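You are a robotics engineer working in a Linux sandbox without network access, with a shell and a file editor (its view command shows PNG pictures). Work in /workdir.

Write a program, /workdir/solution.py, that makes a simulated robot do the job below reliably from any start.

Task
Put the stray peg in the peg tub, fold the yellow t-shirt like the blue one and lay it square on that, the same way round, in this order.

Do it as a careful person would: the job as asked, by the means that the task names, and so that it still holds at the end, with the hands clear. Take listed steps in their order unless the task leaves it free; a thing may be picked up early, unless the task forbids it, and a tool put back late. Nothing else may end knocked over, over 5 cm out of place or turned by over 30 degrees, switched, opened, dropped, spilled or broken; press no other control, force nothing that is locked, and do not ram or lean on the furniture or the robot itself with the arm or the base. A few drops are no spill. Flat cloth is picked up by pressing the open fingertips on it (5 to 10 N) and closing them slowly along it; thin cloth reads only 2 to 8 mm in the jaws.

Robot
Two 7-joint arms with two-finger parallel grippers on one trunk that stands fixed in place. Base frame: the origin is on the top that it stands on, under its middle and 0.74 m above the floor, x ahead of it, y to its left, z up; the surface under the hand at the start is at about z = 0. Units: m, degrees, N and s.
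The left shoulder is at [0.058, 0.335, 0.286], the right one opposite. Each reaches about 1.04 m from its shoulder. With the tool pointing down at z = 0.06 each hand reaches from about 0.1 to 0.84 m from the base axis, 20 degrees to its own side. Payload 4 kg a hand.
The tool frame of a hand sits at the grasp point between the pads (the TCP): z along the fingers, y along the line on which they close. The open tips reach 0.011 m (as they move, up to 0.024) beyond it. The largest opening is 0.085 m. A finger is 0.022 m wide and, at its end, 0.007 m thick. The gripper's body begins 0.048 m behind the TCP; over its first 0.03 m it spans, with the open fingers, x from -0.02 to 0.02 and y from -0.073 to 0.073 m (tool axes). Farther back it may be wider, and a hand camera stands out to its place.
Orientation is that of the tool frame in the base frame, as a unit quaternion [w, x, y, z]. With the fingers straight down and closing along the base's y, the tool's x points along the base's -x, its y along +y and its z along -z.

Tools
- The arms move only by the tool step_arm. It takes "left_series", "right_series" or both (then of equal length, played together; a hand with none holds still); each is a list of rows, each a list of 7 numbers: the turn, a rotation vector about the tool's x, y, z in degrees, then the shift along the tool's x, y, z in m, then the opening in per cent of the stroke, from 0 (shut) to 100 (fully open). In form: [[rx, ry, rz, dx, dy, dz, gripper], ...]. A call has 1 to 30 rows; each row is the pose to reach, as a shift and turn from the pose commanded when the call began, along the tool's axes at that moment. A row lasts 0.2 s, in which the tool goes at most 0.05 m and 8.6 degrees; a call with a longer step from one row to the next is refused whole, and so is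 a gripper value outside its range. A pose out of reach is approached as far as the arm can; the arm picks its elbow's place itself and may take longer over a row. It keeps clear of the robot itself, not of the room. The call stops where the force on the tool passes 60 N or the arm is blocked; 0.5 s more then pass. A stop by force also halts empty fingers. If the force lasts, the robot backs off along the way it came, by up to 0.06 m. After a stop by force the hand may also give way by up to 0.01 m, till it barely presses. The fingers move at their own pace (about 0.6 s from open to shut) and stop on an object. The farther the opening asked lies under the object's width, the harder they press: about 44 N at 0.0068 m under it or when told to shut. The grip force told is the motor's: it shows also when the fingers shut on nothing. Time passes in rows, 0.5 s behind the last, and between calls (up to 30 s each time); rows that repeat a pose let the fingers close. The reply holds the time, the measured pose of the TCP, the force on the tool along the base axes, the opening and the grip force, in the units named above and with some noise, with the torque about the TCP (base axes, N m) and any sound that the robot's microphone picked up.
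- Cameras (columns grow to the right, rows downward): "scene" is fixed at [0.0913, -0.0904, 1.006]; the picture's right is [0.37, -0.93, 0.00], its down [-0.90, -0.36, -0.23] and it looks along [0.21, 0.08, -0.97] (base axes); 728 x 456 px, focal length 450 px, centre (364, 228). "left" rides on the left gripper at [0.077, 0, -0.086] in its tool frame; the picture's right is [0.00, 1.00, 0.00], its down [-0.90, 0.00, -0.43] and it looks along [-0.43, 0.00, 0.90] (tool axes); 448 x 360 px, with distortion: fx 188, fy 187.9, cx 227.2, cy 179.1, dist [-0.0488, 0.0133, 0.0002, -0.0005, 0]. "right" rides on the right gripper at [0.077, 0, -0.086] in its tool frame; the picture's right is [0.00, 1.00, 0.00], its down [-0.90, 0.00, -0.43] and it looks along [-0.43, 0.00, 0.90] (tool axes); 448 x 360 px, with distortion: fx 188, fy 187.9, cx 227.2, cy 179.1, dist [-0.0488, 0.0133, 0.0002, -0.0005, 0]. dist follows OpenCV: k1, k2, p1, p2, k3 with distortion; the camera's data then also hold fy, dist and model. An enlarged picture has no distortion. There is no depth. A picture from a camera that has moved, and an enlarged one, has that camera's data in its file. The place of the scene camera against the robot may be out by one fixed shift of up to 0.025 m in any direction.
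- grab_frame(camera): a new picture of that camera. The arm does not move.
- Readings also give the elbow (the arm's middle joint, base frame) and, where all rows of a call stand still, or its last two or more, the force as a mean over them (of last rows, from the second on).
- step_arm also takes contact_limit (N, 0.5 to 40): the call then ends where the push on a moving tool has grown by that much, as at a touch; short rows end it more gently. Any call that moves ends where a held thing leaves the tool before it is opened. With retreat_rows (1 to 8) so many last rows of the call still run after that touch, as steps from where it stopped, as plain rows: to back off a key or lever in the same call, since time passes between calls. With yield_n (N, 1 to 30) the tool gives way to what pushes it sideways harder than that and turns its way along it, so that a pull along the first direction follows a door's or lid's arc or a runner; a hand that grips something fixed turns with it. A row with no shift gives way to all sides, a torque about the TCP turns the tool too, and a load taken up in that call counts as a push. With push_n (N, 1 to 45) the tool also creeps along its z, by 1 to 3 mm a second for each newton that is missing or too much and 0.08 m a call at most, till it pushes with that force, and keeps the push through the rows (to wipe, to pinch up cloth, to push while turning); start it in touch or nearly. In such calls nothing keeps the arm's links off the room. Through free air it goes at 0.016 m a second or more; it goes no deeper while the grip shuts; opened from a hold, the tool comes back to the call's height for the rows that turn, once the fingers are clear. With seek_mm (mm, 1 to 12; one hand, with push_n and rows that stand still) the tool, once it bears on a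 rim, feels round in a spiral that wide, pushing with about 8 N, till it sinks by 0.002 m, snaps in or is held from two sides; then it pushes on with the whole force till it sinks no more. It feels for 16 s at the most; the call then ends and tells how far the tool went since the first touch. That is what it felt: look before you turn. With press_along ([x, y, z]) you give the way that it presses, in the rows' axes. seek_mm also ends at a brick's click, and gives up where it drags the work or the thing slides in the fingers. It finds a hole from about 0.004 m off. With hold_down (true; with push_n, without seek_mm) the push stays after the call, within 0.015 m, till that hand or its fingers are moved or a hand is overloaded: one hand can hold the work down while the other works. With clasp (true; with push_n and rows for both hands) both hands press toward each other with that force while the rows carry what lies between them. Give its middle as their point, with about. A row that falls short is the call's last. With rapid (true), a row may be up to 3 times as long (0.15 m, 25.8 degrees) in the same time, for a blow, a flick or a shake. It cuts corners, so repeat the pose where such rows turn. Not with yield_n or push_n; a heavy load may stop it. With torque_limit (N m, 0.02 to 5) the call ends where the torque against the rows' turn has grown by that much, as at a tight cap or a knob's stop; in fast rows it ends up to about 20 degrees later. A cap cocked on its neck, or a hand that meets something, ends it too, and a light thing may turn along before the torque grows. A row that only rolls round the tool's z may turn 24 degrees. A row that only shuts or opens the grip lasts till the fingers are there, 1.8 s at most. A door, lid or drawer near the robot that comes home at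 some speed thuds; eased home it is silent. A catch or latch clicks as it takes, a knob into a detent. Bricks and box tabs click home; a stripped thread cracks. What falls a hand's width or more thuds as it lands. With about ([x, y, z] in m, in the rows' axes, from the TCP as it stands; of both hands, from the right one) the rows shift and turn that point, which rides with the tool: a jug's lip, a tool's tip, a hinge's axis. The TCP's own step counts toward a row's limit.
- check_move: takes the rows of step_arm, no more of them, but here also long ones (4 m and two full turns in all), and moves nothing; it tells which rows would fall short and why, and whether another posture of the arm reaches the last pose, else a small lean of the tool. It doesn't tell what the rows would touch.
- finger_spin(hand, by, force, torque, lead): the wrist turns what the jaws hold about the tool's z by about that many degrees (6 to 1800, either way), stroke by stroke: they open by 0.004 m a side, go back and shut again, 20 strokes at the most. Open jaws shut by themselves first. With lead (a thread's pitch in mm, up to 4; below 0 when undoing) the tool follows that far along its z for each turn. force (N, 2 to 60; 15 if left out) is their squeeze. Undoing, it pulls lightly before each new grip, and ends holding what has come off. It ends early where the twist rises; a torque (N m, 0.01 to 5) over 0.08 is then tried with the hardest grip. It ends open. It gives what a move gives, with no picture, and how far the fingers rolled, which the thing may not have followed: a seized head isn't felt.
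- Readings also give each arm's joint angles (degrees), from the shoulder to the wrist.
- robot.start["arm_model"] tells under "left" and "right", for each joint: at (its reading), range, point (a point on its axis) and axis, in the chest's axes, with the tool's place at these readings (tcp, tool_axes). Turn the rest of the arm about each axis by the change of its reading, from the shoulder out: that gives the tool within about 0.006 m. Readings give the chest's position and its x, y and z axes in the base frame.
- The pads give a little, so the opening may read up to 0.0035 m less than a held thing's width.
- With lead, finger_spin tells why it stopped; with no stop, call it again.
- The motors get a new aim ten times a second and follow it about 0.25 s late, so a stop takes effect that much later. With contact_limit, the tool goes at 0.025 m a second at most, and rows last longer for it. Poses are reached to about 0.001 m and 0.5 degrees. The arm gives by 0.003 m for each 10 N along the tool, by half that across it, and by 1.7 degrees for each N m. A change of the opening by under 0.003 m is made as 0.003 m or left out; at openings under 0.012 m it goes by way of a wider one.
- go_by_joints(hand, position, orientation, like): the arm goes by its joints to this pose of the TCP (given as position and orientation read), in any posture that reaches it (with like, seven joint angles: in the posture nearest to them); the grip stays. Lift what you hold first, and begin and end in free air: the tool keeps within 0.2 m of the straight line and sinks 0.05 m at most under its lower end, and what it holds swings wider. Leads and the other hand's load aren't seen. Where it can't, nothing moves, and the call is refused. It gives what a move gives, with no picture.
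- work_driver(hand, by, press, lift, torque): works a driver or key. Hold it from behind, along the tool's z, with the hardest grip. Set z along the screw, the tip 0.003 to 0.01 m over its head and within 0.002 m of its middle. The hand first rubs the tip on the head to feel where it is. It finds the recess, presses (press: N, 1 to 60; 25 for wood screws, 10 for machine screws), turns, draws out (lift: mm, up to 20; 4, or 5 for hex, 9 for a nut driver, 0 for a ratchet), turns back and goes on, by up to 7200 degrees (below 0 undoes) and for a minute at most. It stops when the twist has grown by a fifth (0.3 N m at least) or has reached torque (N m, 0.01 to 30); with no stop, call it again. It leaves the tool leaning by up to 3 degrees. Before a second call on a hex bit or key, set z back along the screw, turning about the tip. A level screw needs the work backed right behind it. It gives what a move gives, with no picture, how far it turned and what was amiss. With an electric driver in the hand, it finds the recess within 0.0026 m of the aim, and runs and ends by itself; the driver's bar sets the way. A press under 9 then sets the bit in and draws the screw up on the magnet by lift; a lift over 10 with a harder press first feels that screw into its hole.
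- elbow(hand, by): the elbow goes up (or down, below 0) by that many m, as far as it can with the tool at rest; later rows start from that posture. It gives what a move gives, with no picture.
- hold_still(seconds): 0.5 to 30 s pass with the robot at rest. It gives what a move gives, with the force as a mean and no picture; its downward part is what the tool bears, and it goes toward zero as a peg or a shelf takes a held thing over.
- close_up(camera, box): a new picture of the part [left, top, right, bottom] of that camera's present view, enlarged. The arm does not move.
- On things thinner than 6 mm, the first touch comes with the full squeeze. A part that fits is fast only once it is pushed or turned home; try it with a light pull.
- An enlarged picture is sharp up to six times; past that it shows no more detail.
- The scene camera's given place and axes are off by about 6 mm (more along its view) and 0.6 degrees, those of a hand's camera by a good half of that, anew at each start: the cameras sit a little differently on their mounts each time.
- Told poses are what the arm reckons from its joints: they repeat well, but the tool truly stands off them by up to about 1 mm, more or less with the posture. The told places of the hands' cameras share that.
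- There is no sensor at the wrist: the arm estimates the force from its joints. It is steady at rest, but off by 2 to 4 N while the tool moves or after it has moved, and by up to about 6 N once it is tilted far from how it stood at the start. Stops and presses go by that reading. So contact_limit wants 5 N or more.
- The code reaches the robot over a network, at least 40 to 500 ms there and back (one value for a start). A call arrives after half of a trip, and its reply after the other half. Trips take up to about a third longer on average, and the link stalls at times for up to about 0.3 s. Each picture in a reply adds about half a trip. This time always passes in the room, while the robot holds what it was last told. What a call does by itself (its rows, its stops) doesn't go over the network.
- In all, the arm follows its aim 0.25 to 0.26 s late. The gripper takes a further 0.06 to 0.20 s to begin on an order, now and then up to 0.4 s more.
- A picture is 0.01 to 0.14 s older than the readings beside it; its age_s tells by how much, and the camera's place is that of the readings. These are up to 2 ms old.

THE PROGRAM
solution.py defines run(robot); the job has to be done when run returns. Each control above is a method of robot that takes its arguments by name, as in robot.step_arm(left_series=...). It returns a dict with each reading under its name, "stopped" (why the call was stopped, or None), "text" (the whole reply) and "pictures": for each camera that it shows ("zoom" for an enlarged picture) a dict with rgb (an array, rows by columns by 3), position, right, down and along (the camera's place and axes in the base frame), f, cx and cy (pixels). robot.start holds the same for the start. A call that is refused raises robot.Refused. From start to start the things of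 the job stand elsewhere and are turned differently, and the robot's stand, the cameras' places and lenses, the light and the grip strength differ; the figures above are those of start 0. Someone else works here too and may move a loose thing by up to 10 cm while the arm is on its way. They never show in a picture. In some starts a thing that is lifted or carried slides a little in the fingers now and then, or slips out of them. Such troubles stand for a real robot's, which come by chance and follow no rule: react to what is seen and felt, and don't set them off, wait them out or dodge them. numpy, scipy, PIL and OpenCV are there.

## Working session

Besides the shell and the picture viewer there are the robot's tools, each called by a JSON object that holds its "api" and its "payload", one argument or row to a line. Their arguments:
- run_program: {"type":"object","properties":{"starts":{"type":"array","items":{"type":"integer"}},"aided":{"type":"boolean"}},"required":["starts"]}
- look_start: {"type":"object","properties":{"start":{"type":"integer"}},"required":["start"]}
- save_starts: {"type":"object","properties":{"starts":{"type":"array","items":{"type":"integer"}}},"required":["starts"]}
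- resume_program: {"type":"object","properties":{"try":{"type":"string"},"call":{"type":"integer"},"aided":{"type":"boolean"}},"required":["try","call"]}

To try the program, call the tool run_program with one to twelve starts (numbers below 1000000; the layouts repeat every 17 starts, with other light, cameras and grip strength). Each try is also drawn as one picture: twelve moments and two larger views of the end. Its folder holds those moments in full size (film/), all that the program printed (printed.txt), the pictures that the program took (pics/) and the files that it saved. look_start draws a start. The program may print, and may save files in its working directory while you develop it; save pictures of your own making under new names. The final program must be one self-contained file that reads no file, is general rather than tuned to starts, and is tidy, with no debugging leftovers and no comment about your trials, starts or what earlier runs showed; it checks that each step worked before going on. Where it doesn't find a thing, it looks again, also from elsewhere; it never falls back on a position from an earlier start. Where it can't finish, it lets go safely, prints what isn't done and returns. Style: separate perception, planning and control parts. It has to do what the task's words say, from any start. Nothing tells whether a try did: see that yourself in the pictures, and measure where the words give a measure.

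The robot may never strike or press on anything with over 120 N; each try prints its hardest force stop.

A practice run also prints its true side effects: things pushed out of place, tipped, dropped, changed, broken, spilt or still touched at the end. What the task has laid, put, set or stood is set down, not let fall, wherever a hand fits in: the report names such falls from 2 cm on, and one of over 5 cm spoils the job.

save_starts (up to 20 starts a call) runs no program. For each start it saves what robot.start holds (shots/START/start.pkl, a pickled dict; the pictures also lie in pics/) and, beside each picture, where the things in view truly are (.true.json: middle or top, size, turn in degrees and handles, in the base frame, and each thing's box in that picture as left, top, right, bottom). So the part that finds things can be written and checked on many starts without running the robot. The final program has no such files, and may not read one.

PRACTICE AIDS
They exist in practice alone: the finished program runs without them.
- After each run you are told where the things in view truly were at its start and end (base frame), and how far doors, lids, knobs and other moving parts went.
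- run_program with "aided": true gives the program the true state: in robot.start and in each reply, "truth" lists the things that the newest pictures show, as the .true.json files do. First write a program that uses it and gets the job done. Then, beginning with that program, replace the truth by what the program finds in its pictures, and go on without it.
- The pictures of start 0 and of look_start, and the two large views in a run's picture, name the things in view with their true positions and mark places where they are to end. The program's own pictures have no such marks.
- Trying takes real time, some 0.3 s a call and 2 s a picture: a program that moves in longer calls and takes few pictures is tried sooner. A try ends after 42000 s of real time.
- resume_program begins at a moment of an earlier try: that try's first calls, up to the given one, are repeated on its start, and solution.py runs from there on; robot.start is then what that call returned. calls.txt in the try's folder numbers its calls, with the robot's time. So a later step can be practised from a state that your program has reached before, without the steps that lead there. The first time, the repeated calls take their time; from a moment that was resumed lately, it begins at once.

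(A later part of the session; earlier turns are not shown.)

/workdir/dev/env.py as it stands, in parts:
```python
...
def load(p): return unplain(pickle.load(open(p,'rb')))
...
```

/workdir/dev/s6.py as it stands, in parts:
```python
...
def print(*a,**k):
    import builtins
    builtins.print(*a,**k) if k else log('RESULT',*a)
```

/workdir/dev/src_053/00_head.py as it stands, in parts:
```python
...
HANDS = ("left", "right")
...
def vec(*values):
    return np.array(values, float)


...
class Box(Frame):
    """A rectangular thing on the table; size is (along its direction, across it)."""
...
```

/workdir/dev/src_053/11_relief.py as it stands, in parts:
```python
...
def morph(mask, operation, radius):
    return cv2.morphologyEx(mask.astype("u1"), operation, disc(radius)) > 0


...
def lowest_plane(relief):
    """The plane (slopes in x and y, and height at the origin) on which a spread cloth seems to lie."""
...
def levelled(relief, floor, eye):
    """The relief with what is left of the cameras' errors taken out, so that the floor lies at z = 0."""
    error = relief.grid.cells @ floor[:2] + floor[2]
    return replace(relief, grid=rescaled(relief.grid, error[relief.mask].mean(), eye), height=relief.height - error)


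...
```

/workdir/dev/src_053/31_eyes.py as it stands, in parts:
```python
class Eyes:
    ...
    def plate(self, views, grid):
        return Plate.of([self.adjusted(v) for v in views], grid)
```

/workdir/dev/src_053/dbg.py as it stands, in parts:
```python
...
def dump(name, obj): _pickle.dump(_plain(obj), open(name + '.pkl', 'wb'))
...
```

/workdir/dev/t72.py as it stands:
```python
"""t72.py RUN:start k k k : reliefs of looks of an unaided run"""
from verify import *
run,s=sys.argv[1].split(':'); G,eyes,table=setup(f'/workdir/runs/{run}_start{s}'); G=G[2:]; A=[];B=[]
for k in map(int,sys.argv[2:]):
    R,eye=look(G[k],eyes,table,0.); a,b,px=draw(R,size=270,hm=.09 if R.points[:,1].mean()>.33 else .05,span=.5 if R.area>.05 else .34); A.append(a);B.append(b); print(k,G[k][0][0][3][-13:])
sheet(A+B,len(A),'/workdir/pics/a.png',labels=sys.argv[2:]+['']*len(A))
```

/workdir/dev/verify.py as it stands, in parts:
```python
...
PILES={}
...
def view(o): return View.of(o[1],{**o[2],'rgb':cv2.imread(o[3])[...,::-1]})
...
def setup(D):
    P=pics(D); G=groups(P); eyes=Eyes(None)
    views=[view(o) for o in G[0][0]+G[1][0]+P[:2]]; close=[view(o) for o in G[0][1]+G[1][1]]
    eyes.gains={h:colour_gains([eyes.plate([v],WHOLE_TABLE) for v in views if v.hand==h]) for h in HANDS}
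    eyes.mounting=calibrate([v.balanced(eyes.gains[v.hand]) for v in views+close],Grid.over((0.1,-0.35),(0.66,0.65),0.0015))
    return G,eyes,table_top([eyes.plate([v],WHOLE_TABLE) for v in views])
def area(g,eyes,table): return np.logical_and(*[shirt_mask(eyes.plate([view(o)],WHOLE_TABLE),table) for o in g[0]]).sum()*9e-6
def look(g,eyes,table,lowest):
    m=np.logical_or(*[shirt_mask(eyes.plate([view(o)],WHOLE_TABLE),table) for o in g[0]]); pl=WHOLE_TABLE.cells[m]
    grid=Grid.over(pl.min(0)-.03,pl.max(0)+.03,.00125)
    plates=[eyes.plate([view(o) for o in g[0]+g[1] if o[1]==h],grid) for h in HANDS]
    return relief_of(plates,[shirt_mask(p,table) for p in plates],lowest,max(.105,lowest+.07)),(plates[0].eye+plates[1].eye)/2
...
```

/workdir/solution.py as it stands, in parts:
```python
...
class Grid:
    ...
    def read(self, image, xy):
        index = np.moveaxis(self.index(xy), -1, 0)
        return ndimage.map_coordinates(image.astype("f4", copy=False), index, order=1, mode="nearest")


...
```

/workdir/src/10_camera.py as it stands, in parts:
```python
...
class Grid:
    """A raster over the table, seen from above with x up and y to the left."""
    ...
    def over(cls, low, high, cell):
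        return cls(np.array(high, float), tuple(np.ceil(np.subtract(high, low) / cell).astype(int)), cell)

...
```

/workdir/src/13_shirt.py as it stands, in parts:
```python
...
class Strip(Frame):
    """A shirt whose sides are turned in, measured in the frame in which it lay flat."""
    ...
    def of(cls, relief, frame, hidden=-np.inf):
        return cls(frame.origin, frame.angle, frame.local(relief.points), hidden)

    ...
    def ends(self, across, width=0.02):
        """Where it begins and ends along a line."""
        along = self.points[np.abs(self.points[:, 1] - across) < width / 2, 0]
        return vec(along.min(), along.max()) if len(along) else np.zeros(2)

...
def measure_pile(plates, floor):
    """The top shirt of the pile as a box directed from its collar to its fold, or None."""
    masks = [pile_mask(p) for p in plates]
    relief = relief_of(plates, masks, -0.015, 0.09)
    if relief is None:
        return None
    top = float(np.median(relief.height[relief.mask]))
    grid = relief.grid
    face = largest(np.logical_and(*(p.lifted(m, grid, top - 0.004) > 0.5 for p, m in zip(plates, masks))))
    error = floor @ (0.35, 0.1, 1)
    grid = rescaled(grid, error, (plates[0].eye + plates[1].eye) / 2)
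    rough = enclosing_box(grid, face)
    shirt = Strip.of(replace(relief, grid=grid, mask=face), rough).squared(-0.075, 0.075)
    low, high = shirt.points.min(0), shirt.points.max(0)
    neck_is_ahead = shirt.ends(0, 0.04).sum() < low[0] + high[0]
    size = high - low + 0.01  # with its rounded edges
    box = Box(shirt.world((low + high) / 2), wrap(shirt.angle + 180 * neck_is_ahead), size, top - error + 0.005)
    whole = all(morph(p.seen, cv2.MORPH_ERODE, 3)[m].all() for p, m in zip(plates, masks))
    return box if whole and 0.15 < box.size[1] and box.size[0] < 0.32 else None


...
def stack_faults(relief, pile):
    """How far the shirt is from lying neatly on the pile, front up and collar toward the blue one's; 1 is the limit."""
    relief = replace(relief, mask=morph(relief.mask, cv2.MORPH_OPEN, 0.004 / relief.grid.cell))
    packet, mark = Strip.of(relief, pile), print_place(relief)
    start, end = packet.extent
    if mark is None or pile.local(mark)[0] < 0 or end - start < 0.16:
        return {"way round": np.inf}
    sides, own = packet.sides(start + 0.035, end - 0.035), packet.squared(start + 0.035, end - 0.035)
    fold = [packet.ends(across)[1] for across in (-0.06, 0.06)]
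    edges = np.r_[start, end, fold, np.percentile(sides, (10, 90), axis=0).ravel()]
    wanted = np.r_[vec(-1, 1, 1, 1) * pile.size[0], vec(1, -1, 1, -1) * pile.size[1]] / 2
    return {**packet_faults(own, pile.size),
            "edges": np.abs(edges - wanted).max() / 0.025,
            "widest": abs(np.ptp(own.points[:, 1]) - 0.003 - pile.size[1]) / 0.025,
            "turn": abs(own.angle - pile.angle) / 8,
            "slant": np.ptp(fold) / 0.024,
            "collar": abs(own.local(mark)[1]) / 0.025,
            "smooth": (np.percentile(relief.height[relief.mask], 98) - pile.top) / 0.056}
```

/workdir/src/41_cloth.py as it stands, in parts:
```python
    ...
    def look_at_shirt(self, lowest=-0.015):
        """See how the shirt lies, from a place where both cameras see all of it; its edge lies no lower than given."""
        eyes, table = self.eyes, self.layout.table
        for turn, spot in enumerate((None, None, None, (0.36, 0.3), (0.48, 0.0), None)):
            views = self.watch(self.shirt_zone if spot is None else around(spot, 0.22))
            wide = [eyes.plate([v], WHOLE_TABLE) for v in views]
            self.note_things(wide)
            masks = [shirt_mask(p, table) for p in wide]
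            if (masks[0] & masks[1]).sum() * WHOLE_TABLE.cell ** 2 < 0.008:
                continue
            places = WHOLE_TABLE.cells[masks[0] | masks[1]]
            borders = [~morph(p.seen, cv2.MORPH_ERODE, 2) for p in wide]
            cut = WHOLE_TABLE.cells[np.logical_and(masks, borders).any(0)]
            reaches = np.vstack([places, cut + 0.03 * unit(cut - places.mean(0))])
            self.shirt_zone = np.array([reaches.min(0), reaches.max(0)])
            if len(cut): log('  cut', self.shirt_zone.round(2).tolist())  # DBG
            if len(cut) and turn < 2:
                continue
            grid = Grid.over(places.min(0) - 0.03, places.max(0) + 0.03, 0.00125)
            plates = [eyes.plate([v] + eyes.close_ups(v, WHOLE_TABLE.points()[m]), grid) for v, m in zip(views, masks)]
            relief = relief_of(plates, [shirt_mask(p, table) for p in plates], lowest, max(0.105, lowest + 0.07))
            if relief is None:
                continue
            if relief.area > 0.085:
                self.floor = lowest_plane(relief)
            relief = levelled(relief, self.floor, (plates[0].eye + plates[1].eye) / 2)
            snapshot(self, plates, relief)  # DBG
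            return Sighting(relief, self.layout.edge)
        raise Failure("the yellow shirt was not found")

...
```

View /workdir/pics/a.png

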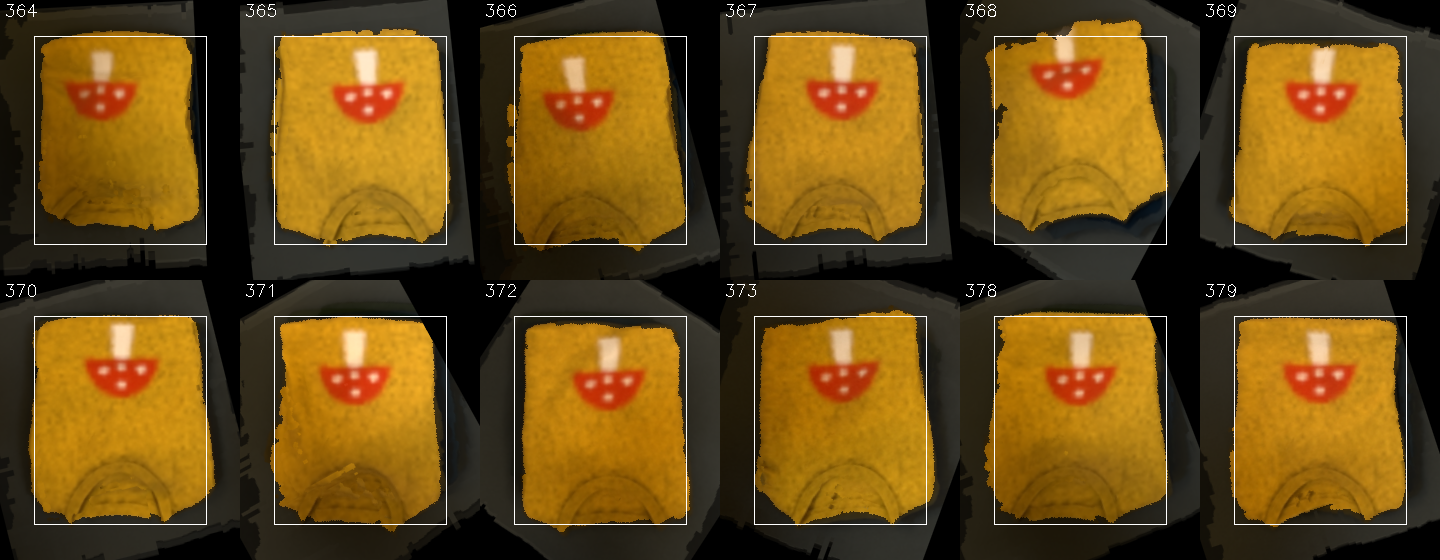

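```bash
cd /workdir/dev; python3 t72.py 058:368 10 11 12 13 15; cp ../pics/a.png /tmp/a1.png; python3 t72.py 058:364 6 7 8 9 11; python3 - <<'E'
import cv2,numpy as np
cv2.imwrite('/workdir/pics/b.png',np.vstack([cv2.imread('/tmp/a1.png'),cv2.imread('/workdir/pics/a.png')]))
ims=[cv2.imread(f'/workdir/runs/{d}/film.png')[600:] for d in('058_start368','058_start364')]
cv2.imwrite('/workdir/pics/c.png',np.vstack(ims))
E
```

```text
10 /181_left.png
11 /195_left.png
12 /208_left.png
13 /224_left.png
15 /245_left.png
6 /112_left.png
7 /127_left.png
8 /146_left.png
9 /161_left.png
11 /180_left.png
```

View /workdir/pics/b.png

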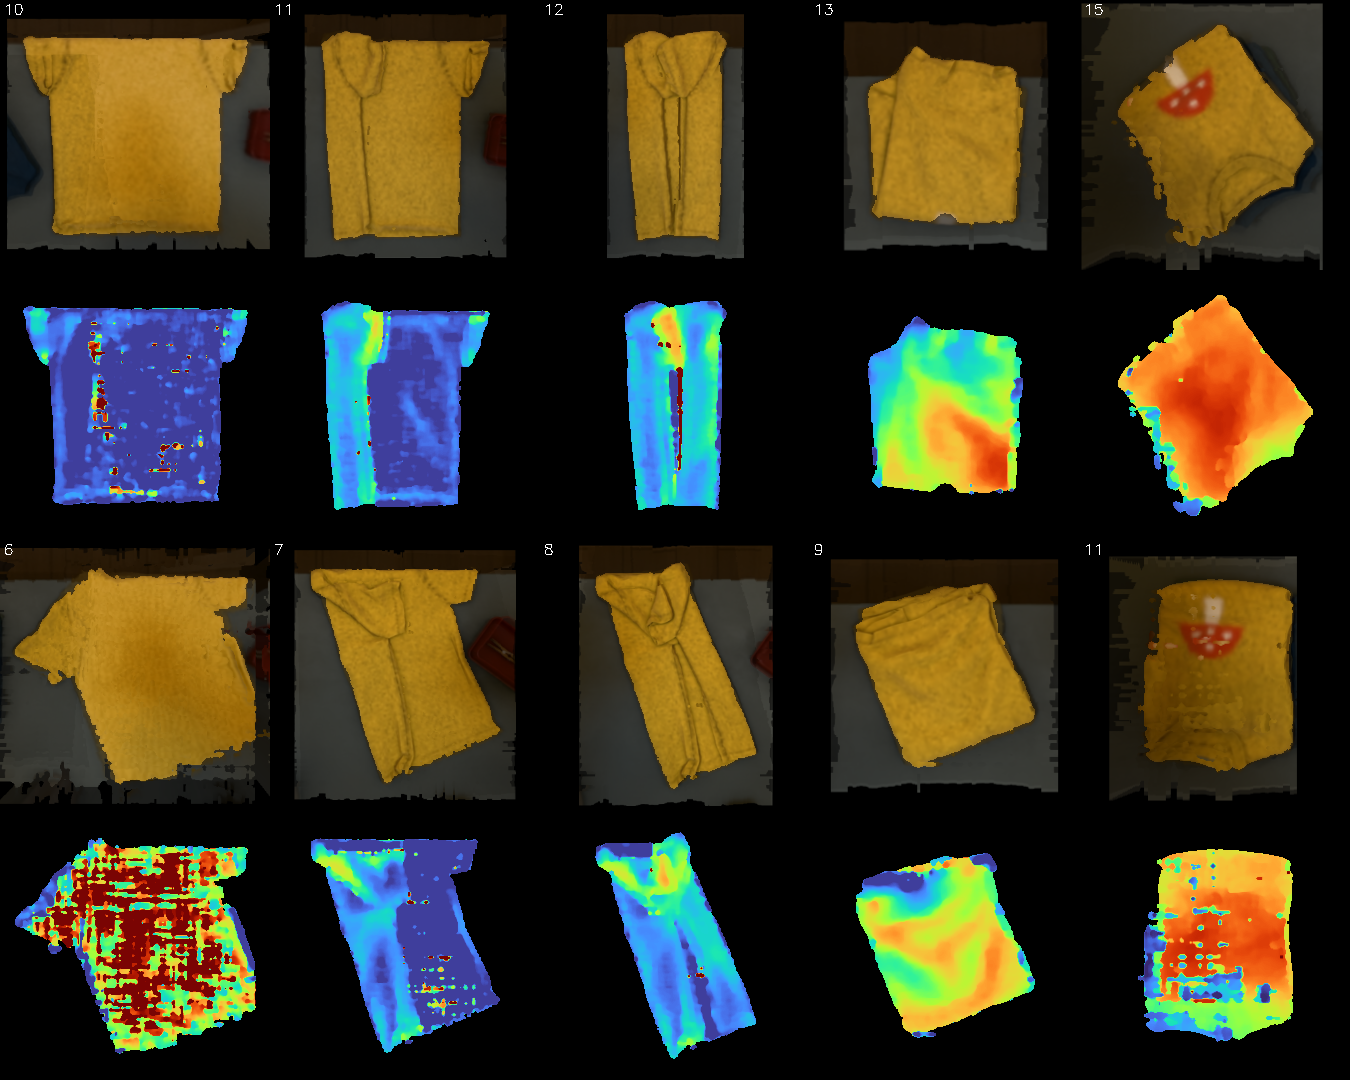

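View /workdir/pics/c.png

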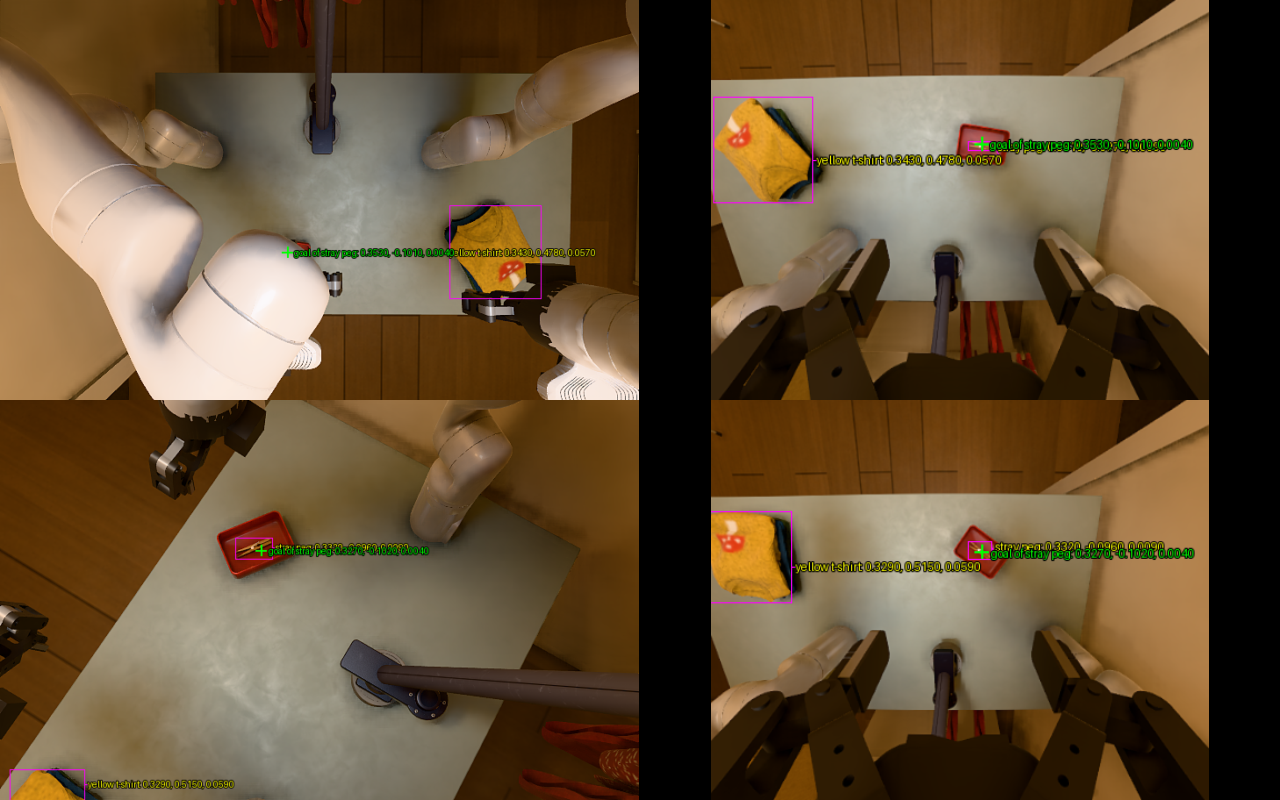

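```bash
cd /workdir; sed -n 1,209p src/11_relief.py
```

```text
# ======================================================================================
# Perception: the table from above
# ======================================================================================

TABLE_GREY = vec(130, 124, 104)
STEP = 0.003  # between the points of an outline


class Colours:
    """Sorts the pixels of a balanced picture by what they may show. Shade makes all colours
    browner; the bare table round a pixel tells by how much."""

    def __init__(self, rgb):
        self.rgb = blur(rgb, 0.7) + 4
        r, g, b = np.moveaxis(self.rgb, -1, 0)
        self.warm, self.deep = np.log(r / g), np.log(g / b)
        self.vivid = self.deep + (g - b) / 100
        yellowish = (self.warm > 0.08 * self.deep) & (self.warm < 0.28 + 0.11 * self.deep) & (r > 42)
        greyish = (np.abs(self.warm - 0.22 * self.deep) < 0.14) & (g > 45)
        cloth = self.vivid[yellowish & (self.vivid > 1.3) & (r > 110)]
        least = min(1.5, 0.15 + 0.6 * np.median(cloth)) if len(cloth) > 500 else 1.5
        least = least - 0.2 * np.clip((r - 140) / 40, 0, 1)
        bare = morph(greyish & (self.vivid < least), cv2.MORPH_ERODE, 3)
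        table = (blur(self.rgb * bare[..., None], 15) + 1e-3 * TABLE_GREY) / (blur(bare, 15)[..., None] + 1e-3)
        brown = excess(np.log(table[..., 1] / table[..., 2]) - 0.45)
        self.yellow = yellowish & (self.vivid > least + 0.8 * brown)
        self.red = self.warm > 0.42 + 0.3 * self.deep
        self.blue = (self.warm < np.minimum(0.6 * brown - 0.15, -0.03)) & (self.deep < 0.8 * brown + 0.15)
        self.bluish = (r < 0.55 * table[..., 0]) & (b * table[..., 0] > 1.25 * r * table[..., 2])
        self.grey = greyish & (self.deep < 0.9) & ~self.yellow


def disc(radius):
    size = 2 * int(round(radius)) + 1
    return cv2.getStructuringElement(cv2.MORPH_ELLIPSE, (size, size))


def morph(mask, operation, radius):
    return cv2.morphologyEx(mask.astype("u1"), operation, disc(radius)) > 0


def blobs(mask, least=1):
    """The connected parts of a mask with at least so many cells, largest first."""
    _, labels, stats, _ = cv2.connectedComponentsWithStats(mask.astype("u1"))
    sizes = stats[:, cv2.CC_STAT_AREA]
    return [labels == k for k in np.argsort(-sizes) if k and sizes[k] >= least]


def largest(mask):
    parts = blobs(mask)
    return parts[0] if parts else np.zeros_like(mask)


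def enclosing_box(grid, mask, top=0.0):
    """The smallest box round a mask, directed along its longer side."""
    middle, size, angle = cv2.minAreaRect(np.argwhere(mask).astype("f4"))
    size = (np.array(size) + 1) * grid.cell
    return Box(grid.place(middle), angle + 90 * (size[1] > size[0]), np.sort(size)[::-1], top)


@dataclass
class Plate:
    """What a camera sees from one place (eye), drawn as if all of it lay on the table."""
    grid: Grid
    rgb: np.ndarray
    seen: np.ndarray
    eye: np.ndarray

    @classmethod
    def of(cls, views, grid):
        """Join views from one place; close-ups count for more than the whole picture."""
        points = grid.points()
        total, weights = np.zeros(points.shape, "f4"), np.zeros(grid.shape, "f4")
        for view in views:
            pixel = length(view.position - points.mean((0, 1))) / view.focal[0]
            sharp = blur(view.rgb, max(0.3, 0.45 * grid.cell / pixel))
            inside = cv2.distanceTransform(view.shows(points).astype("u1"), cv2.DIST_L2, 3)
            weight = np.minimum(inside, 5) * (view.focal[0] / 200) ** 6
            total += weight[..., None] * view.sample(sharp, points)
            weights += weight
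        return cls(grid, np.clip(total / np.maximum(weights, 1e-6)[..., None], 0, 255), weights > 0, views[0].position)

    def lifted(self, image, grid, z):
        """An image of this plate drawn on another grid, as if all of it lay at the height z."""
        stretch = np.asarray(self.eye[2] / (self.eye[2] - z))[..., None]
        index = self.grid.index(self.eye[:2] + (grid.cells - self.eye[:2]) * stretch)
        return cv2.remap(np.asarray(image, "f4"), index[..., ::-1].astype("f4"), None, cv2.INTER_LINEAR)


@dataclass
class Relief:
    """Where a cloth lies, how high it is there, and how it looks from straight above."""
    grid: Grid
    mask: np.ndarray
    height: np.ndarray
    rgb: np.ndarray

    @property
    def area(self):
        return self.mask.sum() * self.grid.cell ** 2

    @property
    def points(self):
        return self.grid.cells[self.mask]

    @cached_property
    def outline(self):
        """Evenly spaced points along the edge, counter-clockwise."""
        contours, _ = cv2.findContours(self.mask.astype("u1"), cv2.RETR_EXTERNAL, cv2.CHAIN_APPROX_NONE)
        edge = self.grid.place(max(contours, key=len)[:, 0, ::-1])
        edge = ndimage.gaussian_filter1d(edge, 1.5, axis=0, mode="wrap")
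        edge = np.vstack([edge, edge[:1]])
        run = np.r_[0, np.cumsum(length(np.diff(edge, axis=0)))]
        return np.stack([np.interp(np.arange(0, run[-1], STEP), run, e) for e in edge.T], -1)


def smoothed_costs(costs, step, jump):
    """Sum the costs of the levels along rows and columns, with penalties for changing level."""
    total = np.zeros_like(costs)
    for axis, way in itertools.product((1, 2), (1, -1)):
        run = np.zeros_like(np.moveaxis(costs, axis, 0)[0])
        for cost, out in zip(np.moveaxis(costs, axis, 0)[::way], np.moveaxis(total, axis, 0)[::way]):
            run -= run.min(0)
            best = np.minimum(run, jump)
            best[1:] = np.minimum(best[1:], run[:-1] + step)
            best[:-1] = np.minimum(best[:-1], run[1:] + step)
            run = cost + best
            out += run
    return total


def weave(plate, mask):
    """The fine pattern of the cloth in the mask, as far as it changes from left to right."""
    inner = morph(mask, cv2.MORPH_ERODE, 1).astype("f4")

    def mean(image, across, along):
        total, weight = (cv2.GaussianBlur(i, (0, 0), across, sigmaY=along) for i in (image * inner, inner))
        return total / (weight + 1e-4)

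    grey = log_grey(plate.rgb)
    detail = (mean(grey, 0.7, 0.7) - mean(grey, 2.5, 0.7)) * inner
    return detail / np.sqrt(mean(detail ** 2, 2, 2) + 1e-6)


def relief_of(plates, masks, lowest, highest):
    """Measure a cloth that shows in the masks of two plates, by matching its weave level by level;
    None if too little of it shows."""
    base = plates[0].grid
    places = base.cells[masks[0] & masks[1]]
    if len(places) < 1000:
        return None
    grid = Grid.over(places.min(0) - 0.03, places.max(0) + 0.03, base.cell)
    layers = [np.dstack([weave(p, m), m]) for p, m in zip(plates, masks)]
    levels = np.arange(lowest, highest, 0.002)
    costs = np.empty((len(levels), *grid.shape), "f4")
    for k, z in enumerate(levels):
        a, b = (p.lifted(layer, grid, z) for p, layer in zip(plates, layers))
        costs[k] = 0.15 * np.maximum(a[..., 1], b[..., 1]) - blur(a[..., 0] * b[..., 0], 1.8)
    costs = smoothed_costs(costs, 0.3, 3.5)
    best = costs.argmin(0).clip(1, len(levels) - 2)
    below, here, above = (np.take_along_axis(costs, best[None] + k, 0)[0] for k in (-1, 0, 1))
    height = levels[best] + 0.002 * np.clip(0.5 * (below - above) / (below - 2 * here + above + 1e-6), -1, 1)
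    height = cv2.medianBlur(height.astype("f4"), 5)
    mask = np.logical_and(*(p.lifted(m, grid, height) > 0.5 for p, m in zip(plates, masks)))
    mask = ndimage.binary_fill_holes(largest(morph(mask, cv2.MORPH_OPEN, 2)))
    relief = Relief(grid, mask, height, sum(p.lifted(p.rgb, grid, height) for p in plates) / 2)
    return relief if relief.area > 0.006 else None


def lowest_plane(relief):
    """The plane (slopes in x and y, and height at the origin) on which a spread cloth seems to lie."""
    inner = morph(relief.mask, cv2.MORPH_ERODE, 4)
    places, heights = relief.grid.cells[inner][::20], relief.height[inner][::20] - 0.004
    middle = places.mean(0)

    def misfit(plane):
        above = heights - (places - middle) @ plane[:2] - plane[2]
        return np.where(above > 0, 0.12 * above, -0.88 * above).mean() + 0.2 * plane[:2] @ plane[:2] + 4 * plane[2] ** 2

    plane = minimize(misfit, np.zeros(3), method="Powell").x
    return np.r_[plane[:2], plane[2] - middle @ plane[:2]]


def rescaled(grid, error, eye):
    """The grid that is right for things whose heights, seen from eye, were measured too high by error."""
    scale = eye[2] / (eye[2] - error)
    return Grid(eye[:2] + (grid.corner - eye[:2]) * scale, grid.shape, grid.cell * scale)


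def levelled(relief, floor, eye):
    """The relief with what is left of the cameras' errors taken out, so that the floor lies at z = 0."""
    error = relief.grid.cells @ floor[:2] + floor[2]
    return replace(relief, grid=rescaled(relief.grid, error[relief.mask].mean(), eye), height=relief.height - error)


def shirt_mask(plate, table):
    """Where the yellow shirt shows, its print included: it is the largest yellow thing on the table."""
    colours, cell = Colours(plate.rgb), plate.grid.cell
    yellow = morph(colours.yellow & plate.seen, cv2.MORPH_OPEN, 0.003 / cell)
    beyond = table.distance(plate.grid.cells)
    shirt = ndimage.binary_propagation(largest(yellow & (beyond < 0)), mask=yellow & (beyond < 0.15))
    for patch in blobs(colours.red & morph(shirt, cv2.MORPH_CLOSE, 0.03 / cell), 10):
        blurred, rim = (morph(patch, cv2.MORPH_DILATE, reach / cell) for reach in (0.005, 0.01))
        if shirt[rim & ~blurred].mean() > 0.45 and patch.sum() * cell ** 2 < 0.0048:
            shirt |= blurred
    shirt |= (colours.rgb[..., 0] > 160) & morph(shirt, cv2.MORPH_CLOSE, 0.016 / cell)
    return ndimage.binary_fill_holes(morph(shirt, cv2.MORPH_CLOSE, 0.003 / cell))
```

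```bash
cd /workdir/dev; nproc; cat > t84.py <<'E'
"""final looks as the program takes them, with the height search fixed or following the floor; cached"""
from verify import *
from multiprocessing import Pool
def one(D):
    cv2.setNumThreads(1)
    s=int(D.split('start')[1]); G,eyes,table=setup(D); t=PILES[s%17]
    F=Box(vec(*t['centre'][:2]),t['yaw']-90,vec(.229,.189),.042)
    areas=[area(g,eyes,table) for g in G]; flat=[g for g,a in zip(G,areas) if a>.088]; out={'F':F,'s':s}
    for how in (0,1):
        floor=np.zeros(3); err=lambda: how*min(floor@(.35,.1,1),0)
        for g in flat[-2+(1-how):]: floor=lowest_plane(look(g,eyes,table,-.015+err())[0])
        g=G[-2]; grid=Grid.over(F.origin-.22,F.origin+.22,.00125)
        p=measure_pile([eyes.plate([view(o) for o in g[0]+g[1] if o[1]==h],grid) for h in HANDS],floor)
        R,eye=look(G[-1],eyes,table,p.top+.002+err()); out[how]=(floor,p,levelled(R,floor,eye))
    pickle.dump(out,open(f'/tmp/fin_{D[-12:]}.pkl','wb'))
if __name__=='__main__':
    Ds=[D for r in sys.argv[2:] for D in sorted(glob.glob(f'/workdir/runs/{r}_*'))]
    Pool(min(6,os.cpu_count())).map(one,Ds,1)
E
time python3 t84.py none 054 056 057 058
cat > t85.py <<'E'
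from verify import *
for f in sorted(glob.glob('/tmp/fin_*.pkl')):
    d=pickle.load(open(f,'rb')); row=[]
    for how in (0,1):
        floor,p,R=d[how]; fl=stack_faults(R,p); k=max(fl,key=fl.get)
        S=Strip.of(replace(R,mask=morph(R.mask,cv2.MORPH_OPEN,.004/R.grid.cell)),p)
        sh=[S.ends(a)[0]+p.size[0]/2 for a in(.07,-.07)]
        row.append('err %3.0f top %2.0f %s=%.2f sla %.2f col %.2f sh %3.0f %3.0f'%(floor@(.35,.1,1)*1000,p.top*1000,k[:5].ljust(5),fl[k],fl['slant'],fl['collar'],sh[0]*1000,sh[1]*1000))
    print(d['s'],'%2d'%(d['s']%17),' | '.join(row))
E
python3 t85.py none
```

```text
2
306  0 err   3 top 42 smoot=0.58 sla 0.25 col 0.21 sh  -3  13 | err   3 top 42 smoot=0.58 sla 0.25 col 0.21 sh  -3  13
307  1 err   3 top 37 smoot=0.64 sla 0.18 col 0.03 sh  -7   7 | err   3 top 37 smoot=0.64 sla 0.18 col 0.03 sh  -7   7
308  2 err   1 top 39 sides=0.69 sla 0.22 col 0.08 sh  -2   3 | err   1 top 39 sides=0.69 sla 0.22 col 0.08 sh  -2   3
309  3 err  -4 top 44 smoot=0.70 sla 0.20 col 0.37 sh   1  25 | err  -4 top 44 smoot=0.69 sla 0.20 col 0.38 sh   1  24
310  4 err  -8 top 42 smoot=0.69 sla 0.35 col 0.57 sh  21  22 | err  -8 top 42 smoot=0.71 sla 0.34 col 0.62 sh  20  23
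311  5 err  -3 top 39 smoot=0.74 sla 0.09 col 0.62 sh   9  14 | err  -3 top 39 smoot=0.72 sla 0.11 col 0.61 sh   9  14
312  6 err  -1 top 43 edges=0.69 sla 0.01 col 0.01 sh  -1  15 | err  -0 top 43 edges=0.69 sla 0.01 col 0.02 sh  -1  15
313  7 err  -4 top 40 smoot=0.60 sla 0.14 col 0.16 sh  -1  13 | err  -3 top 40 smoot=0.61 sla 0.14 col 0.16 sh  -0  13
314  8 err  -2 top 41 smoot=0.60 sla 0.40 col 0.08 sh  -8  -5 | err  -2 top 41 smoot=0.60 sla 0.40 col 0.08 sh  -9  -5
315  9 err   1 top 38 smoot=0.61 sla 0.26 col 0.24 sh   3  13 | err   1 top 39 smoot=0.61 sla 0.26 col 0.24 sh   3  13
316 10 err  -3 top 41 smoot=0.64 sla 0.17 col 0.08 sh   3  13 | err  -3 top 41 smoot=0.63 sla 0.17 col 0.08 sh   3  13
317 11 err   1 top 39 slant=1.05 sla 1.05 col 0.14 sh   7  12 | err   1 top 39 slant=1.05 sla 1.05 col 0.14 sh   7  12
340  0 err   3 top 40 smoot=0.79 sla 0.12 col 0.46 sh  15  11 | err   3 top 40 smoot=0.79 sla 0.12 col 0.46 sh  15  11
341  1 err   0 top 40 smoot=0.70 sla 0.05 col 0.18 sh  -3  11 | err   0 top 40 smoot=0.70 sla 0.05 col 0.18 sh  -3  11
342  2 err   2 top 39 wides=0.60 sla 0.03 col 0.11 sh  -2   5 | err   2 top 39 wides=0.59 sla 0.03 col 0.11 sh  -1   5
343  3 err   0 top 42 smoot=0.62 sla 0.30 col 0.22 sh  -7  22 | err   0 top 42 smoot=0.62 sla 0.30 col 0.22 sh  -7  22
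344  4 err  -4 top 39 smoot=0.72 sla 0.27 col 0.12 sh   7  11 | err  -4 top 39 smoot=0.73 sla 0.27 col 0.12 sh   9  12
345  5 err  -5 top 39 smoot=0.71 sla 0.20 col 0.16 sh  -2  11 | err  -5 top 39 smoot=0.71 sla 0.22 col 0.17 sh  -2  11
346  6 err  -1 top 39 slant=0.79 sla 0.79 col 0.30 sh   8  29 | err  -1 top 39 slant=0.80 sla 0.80 col 0.30 sh   8  29
347  7 err  -1 top 38 smoot=0.68 sla 0.02 col 0.24 sh   0   6 | err  -2 top 38 smoot=0.68 sla 0.02 col 0.24 sh   0   6
348  8 err  -7 top 41 smoot=0.71 sla 0.02 col 0.03 sh  18  14 | err  -7 top 42 smoot=0.70 sla 0.01 col 0.04 sh  17  14
349  9 err  -2 top 41 smoot=0.67 sla 0.31 col 0.03 sh   2  12 | err  -2 top 41 smoot=0.66 sla 0.31 col 0.03 sh   4  12
350 10 err  -4 top 41 smoot=0.74 sla 0.45 col 0.60 sh  17  17 | err  -4 top 40 smoot=0.73 sla 0.45 col 0.57 sh  16  17
351 11 err -10 top 39 smoot=0.66 sla 0.23 col 0.33 sh  21  26 | err -10 top 39 smoot=0.67 sla 0.23 col 0.33 sh  21  26
352 12 err  -1 top 39 smoot=0.57 sla 0.07 col 0.00 sh  14   6 | err  -1 top 39 smoot=0.57 sla 0.05 col 0.01 sh  14   5
353 13 err  -2 top 37 smoot=0.70 sla 0.43 col 0.19 sh   3   4 | err  -2 top 37 smoot=0.70 sla 0.43 col 0.19 sh   3   4
354 14 err   5 top 37 smoot=0.72 sla 0.18 col 0.40 sh   3  23 | err   5 top 37 smoot=0.72 sla 0.18 col 0.40 sh   3  23
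355 15 err  -0 top 40 lengt=0.66 sla 0.16 col 0.40 sh   4   3 | err   0 top 40 lengt=0.67 sla 0.16 col 0.39 sh   4   2
356 16 err  -1 top 40 smoot=0.69 sla 0.45 col 0.06 sh  22  11 | err  -1 top 40 smoot=0.69 sla 0.45 col 0.06 sh  21  11
357  0 err  -1 top 37 smoot=0.72 sla 0.28 col 0.02 sh   4  15 | err  -1 top 37 smoot=0.72 sla 0.28 col 0.02 sh   4  15
358  1 err   1 top 39 smoot=0.64 sla 0.11 col 0.03 sh  -3  13 | err   1 top 39 smoot=0.64 sla 0.11 col 0.03 sh  -3  13
359  2 err   1 top 41 lengt=0.66 sla 0.22 col 0.16 sh  -6   6 | err   1 top 41 lengt=0.66 sla 0.22 col 0.16 sh  -6   6
360  3 err  -2 top 42 smoot=0.73 sla 0.03 col 0.08 sh  11   6 | err  -2 top 42 smoot=0.73 sla 0.03 col 0.07 sh  11   6
361  4 err  -1 top 39 smoot=0.77 sla 0.07 col 0.11 sh   3  13 | err  -1 top 39 smoot=0.77 sla 0.05 col 0.11 sh   4  13
362  5 err  -1 top 38 smoot=0.64 sla 0.18 col 0.19 sh  -3   5 | err  -2 top 38 smoot=0.63 sla 0.18 col 0.20 sh  -3   4
363  6 err   7 top 40 smoot=0.61 sla 0.02 col 0.13 sh  19   8 | err   7 top 40 smoot=0.61 sla 0.02 col 0.13 sh  19   8
364  7 err -14 top 46 width=0.80 sla 0.02 col 0.67 sh  22  21 | err -14 top 46 edges=0.70 sla 0.02 col 0.63 sh  14  15
365  8 err   3 top 41 smoot=0.75 sla 0.26 col 0.39 sh  12   2 | err   3 top 41 smoot=0.75 sla 0.26 col 0.39 sh  12   2
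366  9 err  -1 top 35 edges=0.74 sla 0.30 col 0.58 sh  -6   7 | err  -1 top 35 edges=0.74 sla 0.31 col 0.58 sh  -7   7
367 10 err  -7 top 39 smoot=0.65 sla 0.30 col 0.13 sh   3  13 | err  -6 top 38 smoot=0.65 sla 0.30 col 0.14 sh   1  13
368 11 err  -3 top 40 slant=0.84 sla 0.84 col 0.18 sh  16  34 | err  -3 top 40 slant=0.79 sla 0.79 col 0.17 sh  13  34
369 12 err   1 top 39 sides=0.77 sla 0.13 col 0.04 sh  11   8 | err   1 top 39 sides=0.77 sla 0.13 col 0.04 sh  11   8
370 13 err   3 top 40 smoot=0.69 sla 0.05 col 0.14 sh   7  11 | err   2 top 40 smoot=0.69 sla 0.05 col 0.14 sh   9  11
371 14 err   3 top 43 smoot=0.77 sla 0.15 col 0.10 sh   5   9 | err   3 top 43 smoot=0.77 sla 0.15 col 0.10 sh   5   9
372 15 err   2 top 39 smoot=0.68 sla 0.33 col 0.25 sh   3  -2 | err   2 top 39 smoot=0.68 sla 0.33 col 0.25 sh   3  -2
373 16 err  -3 top 39 smoot=0.72 sla 0.56 col 0.06 sh  10   7 | err  -3 top 40 smoot=0.72 sla 0.53 col 0.06 sh  10   7
378  4 err   3 top 40 smoot=0.73 sla 0.10 col 0.14 sh   6  15 | err   3 top 40 smoot=0.73 sla 0.10 col 0.14 sh   6  15
379  5 err  -1 top 37 smoot=0.76 sla 0.05 col 0.12 sh  -1   7 | err  -1 top 37 smoot=0.77 sla 0.05 col 0.12 sh  -1   8
real	3m24.897s
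user	6m36.746s
sys	0m1.475s
```

```bash
cd /workdir; cp solution.py dev/final_058.py; python3 - <<'E'
def sub(f,a,b):
    s=open(f).read(); assert s.count(a)==1,(f,a); open(f,'w').write(s.replace(a,b))
sub('src/13_shirt.py','"slant": np.ptp(fold) / 0.024','"slant": np.ptp(fold) / 0.019')
sub('src/13_shirt.py','error = floor @ (0.35, 0.1, 1)','error = height_error(floor)')
sub('src/11_relief.py','''def rescaled(grid, error, eye):''','''def height_error(floor):
    """By how much heights are measured too high, if the table seems to lie in the plane floor."""
    return floor @ (0.35, 0.1, 1)


def rescaled(grid, error, eye):''')
sub('src/41_cloth.py','''        eyes, table = self.eyes, self.layout.table
        for turn, spot''','''        eyes, table = self.eyes, self.layout.table
        lowest += np.clip(height_error(self.floor), -0.015, 0)
        for turn, spot''')
E
python3 build.py final; python3 dev/lint.py; diff dev/final_058.py solution.py; md5sum solution.py; cd dev; head -12 t33.py; python3 t85.py none | cut -c1-8,60-120 | awk '{split($0,a,"="); if (a[2]+0>0.8) print}'; python3 t81.py 058:364
```

```text
2263 lines
unused var smoothed_costs {'out'}
undefined set()
506a507,511
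> def height_error(floor):
>     """By how much heights are measured too high, if the table seems to lie in the plane floor."""
>     return floor @ (0.35, 0.1, 1)
> 
> 
932c937
<     error = floor @ (0.35, 0.1, 1)
---
>     error = height_error(floor)
990c995
<             "slant": np.ptp(fold) / 0.024,
---
>             "slant": np.ptp(fold) / 0.019,
1946a1952
>         lowest += np.clip(height_error(self.floor), -0.015, 0)
8fedeb73c3ae9c8f94a7ac7ef0620e94  solution.py
"""t33.py RUN:starts : flat, half, strip in colour + height (shirt frame upright)"""
from see import *
run,_,st=sys.argv[1].partition(':'); ims=[];labs=[]
def upright(R,F,size=(330,400),hm=.04,cell=.0013,mid=-.21):
    u,v=np.meshgrid((np.arange(size[0])-size[0]/2)*cell,(np.arange(size[1])-size[1]/2)*cell)
    P=F.world(np.stack([mid-v,-u],-1)); idx=R.grid.index(P)[...,::-1].astype('f4')
    m=cv2.remap(R.mask.astype('u1'),idx,None,cv2.INTER_NEAREST)>0
    a=cv2.remap(R.rgb.astype('f4'),idx,None,cv2.INTER_LINEAR); a=np.where(m[...,None],a*1.25,a*.45)
    h=cv2.remap(R.height.astype('f4'),idx,None,cv2.INTER_LINEAR)
    b=cv2.applyColorMap(np.clip((h+0.003)/hm*255,0,255).astype('u1'),cv2.COLORMAP_TURBO)*m[...,None]
    def px(p):
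        l=F.local(np.array(p)[:2]); return int(round(size[0]/2-l[1]/cell)),int(round(size[1]/2-(l[0]-mid)/cell))
317 11 e12 | err   1 top 39 slant=1.33 sla 1.33 col 0.14 sh   7  12
346  6 e29 | err  -1 top 39 slant=1.01 sla 1.01 col 0.30 sh   8  29
368 11 e34 | err  -3 top 40 slant=0.99 sla 0.99 col 0.17 sh  13  34
364 7 [ 4. -1.] 0.6 [224. 185.] 0.046 [ 0.     0.012 -0.015]
```

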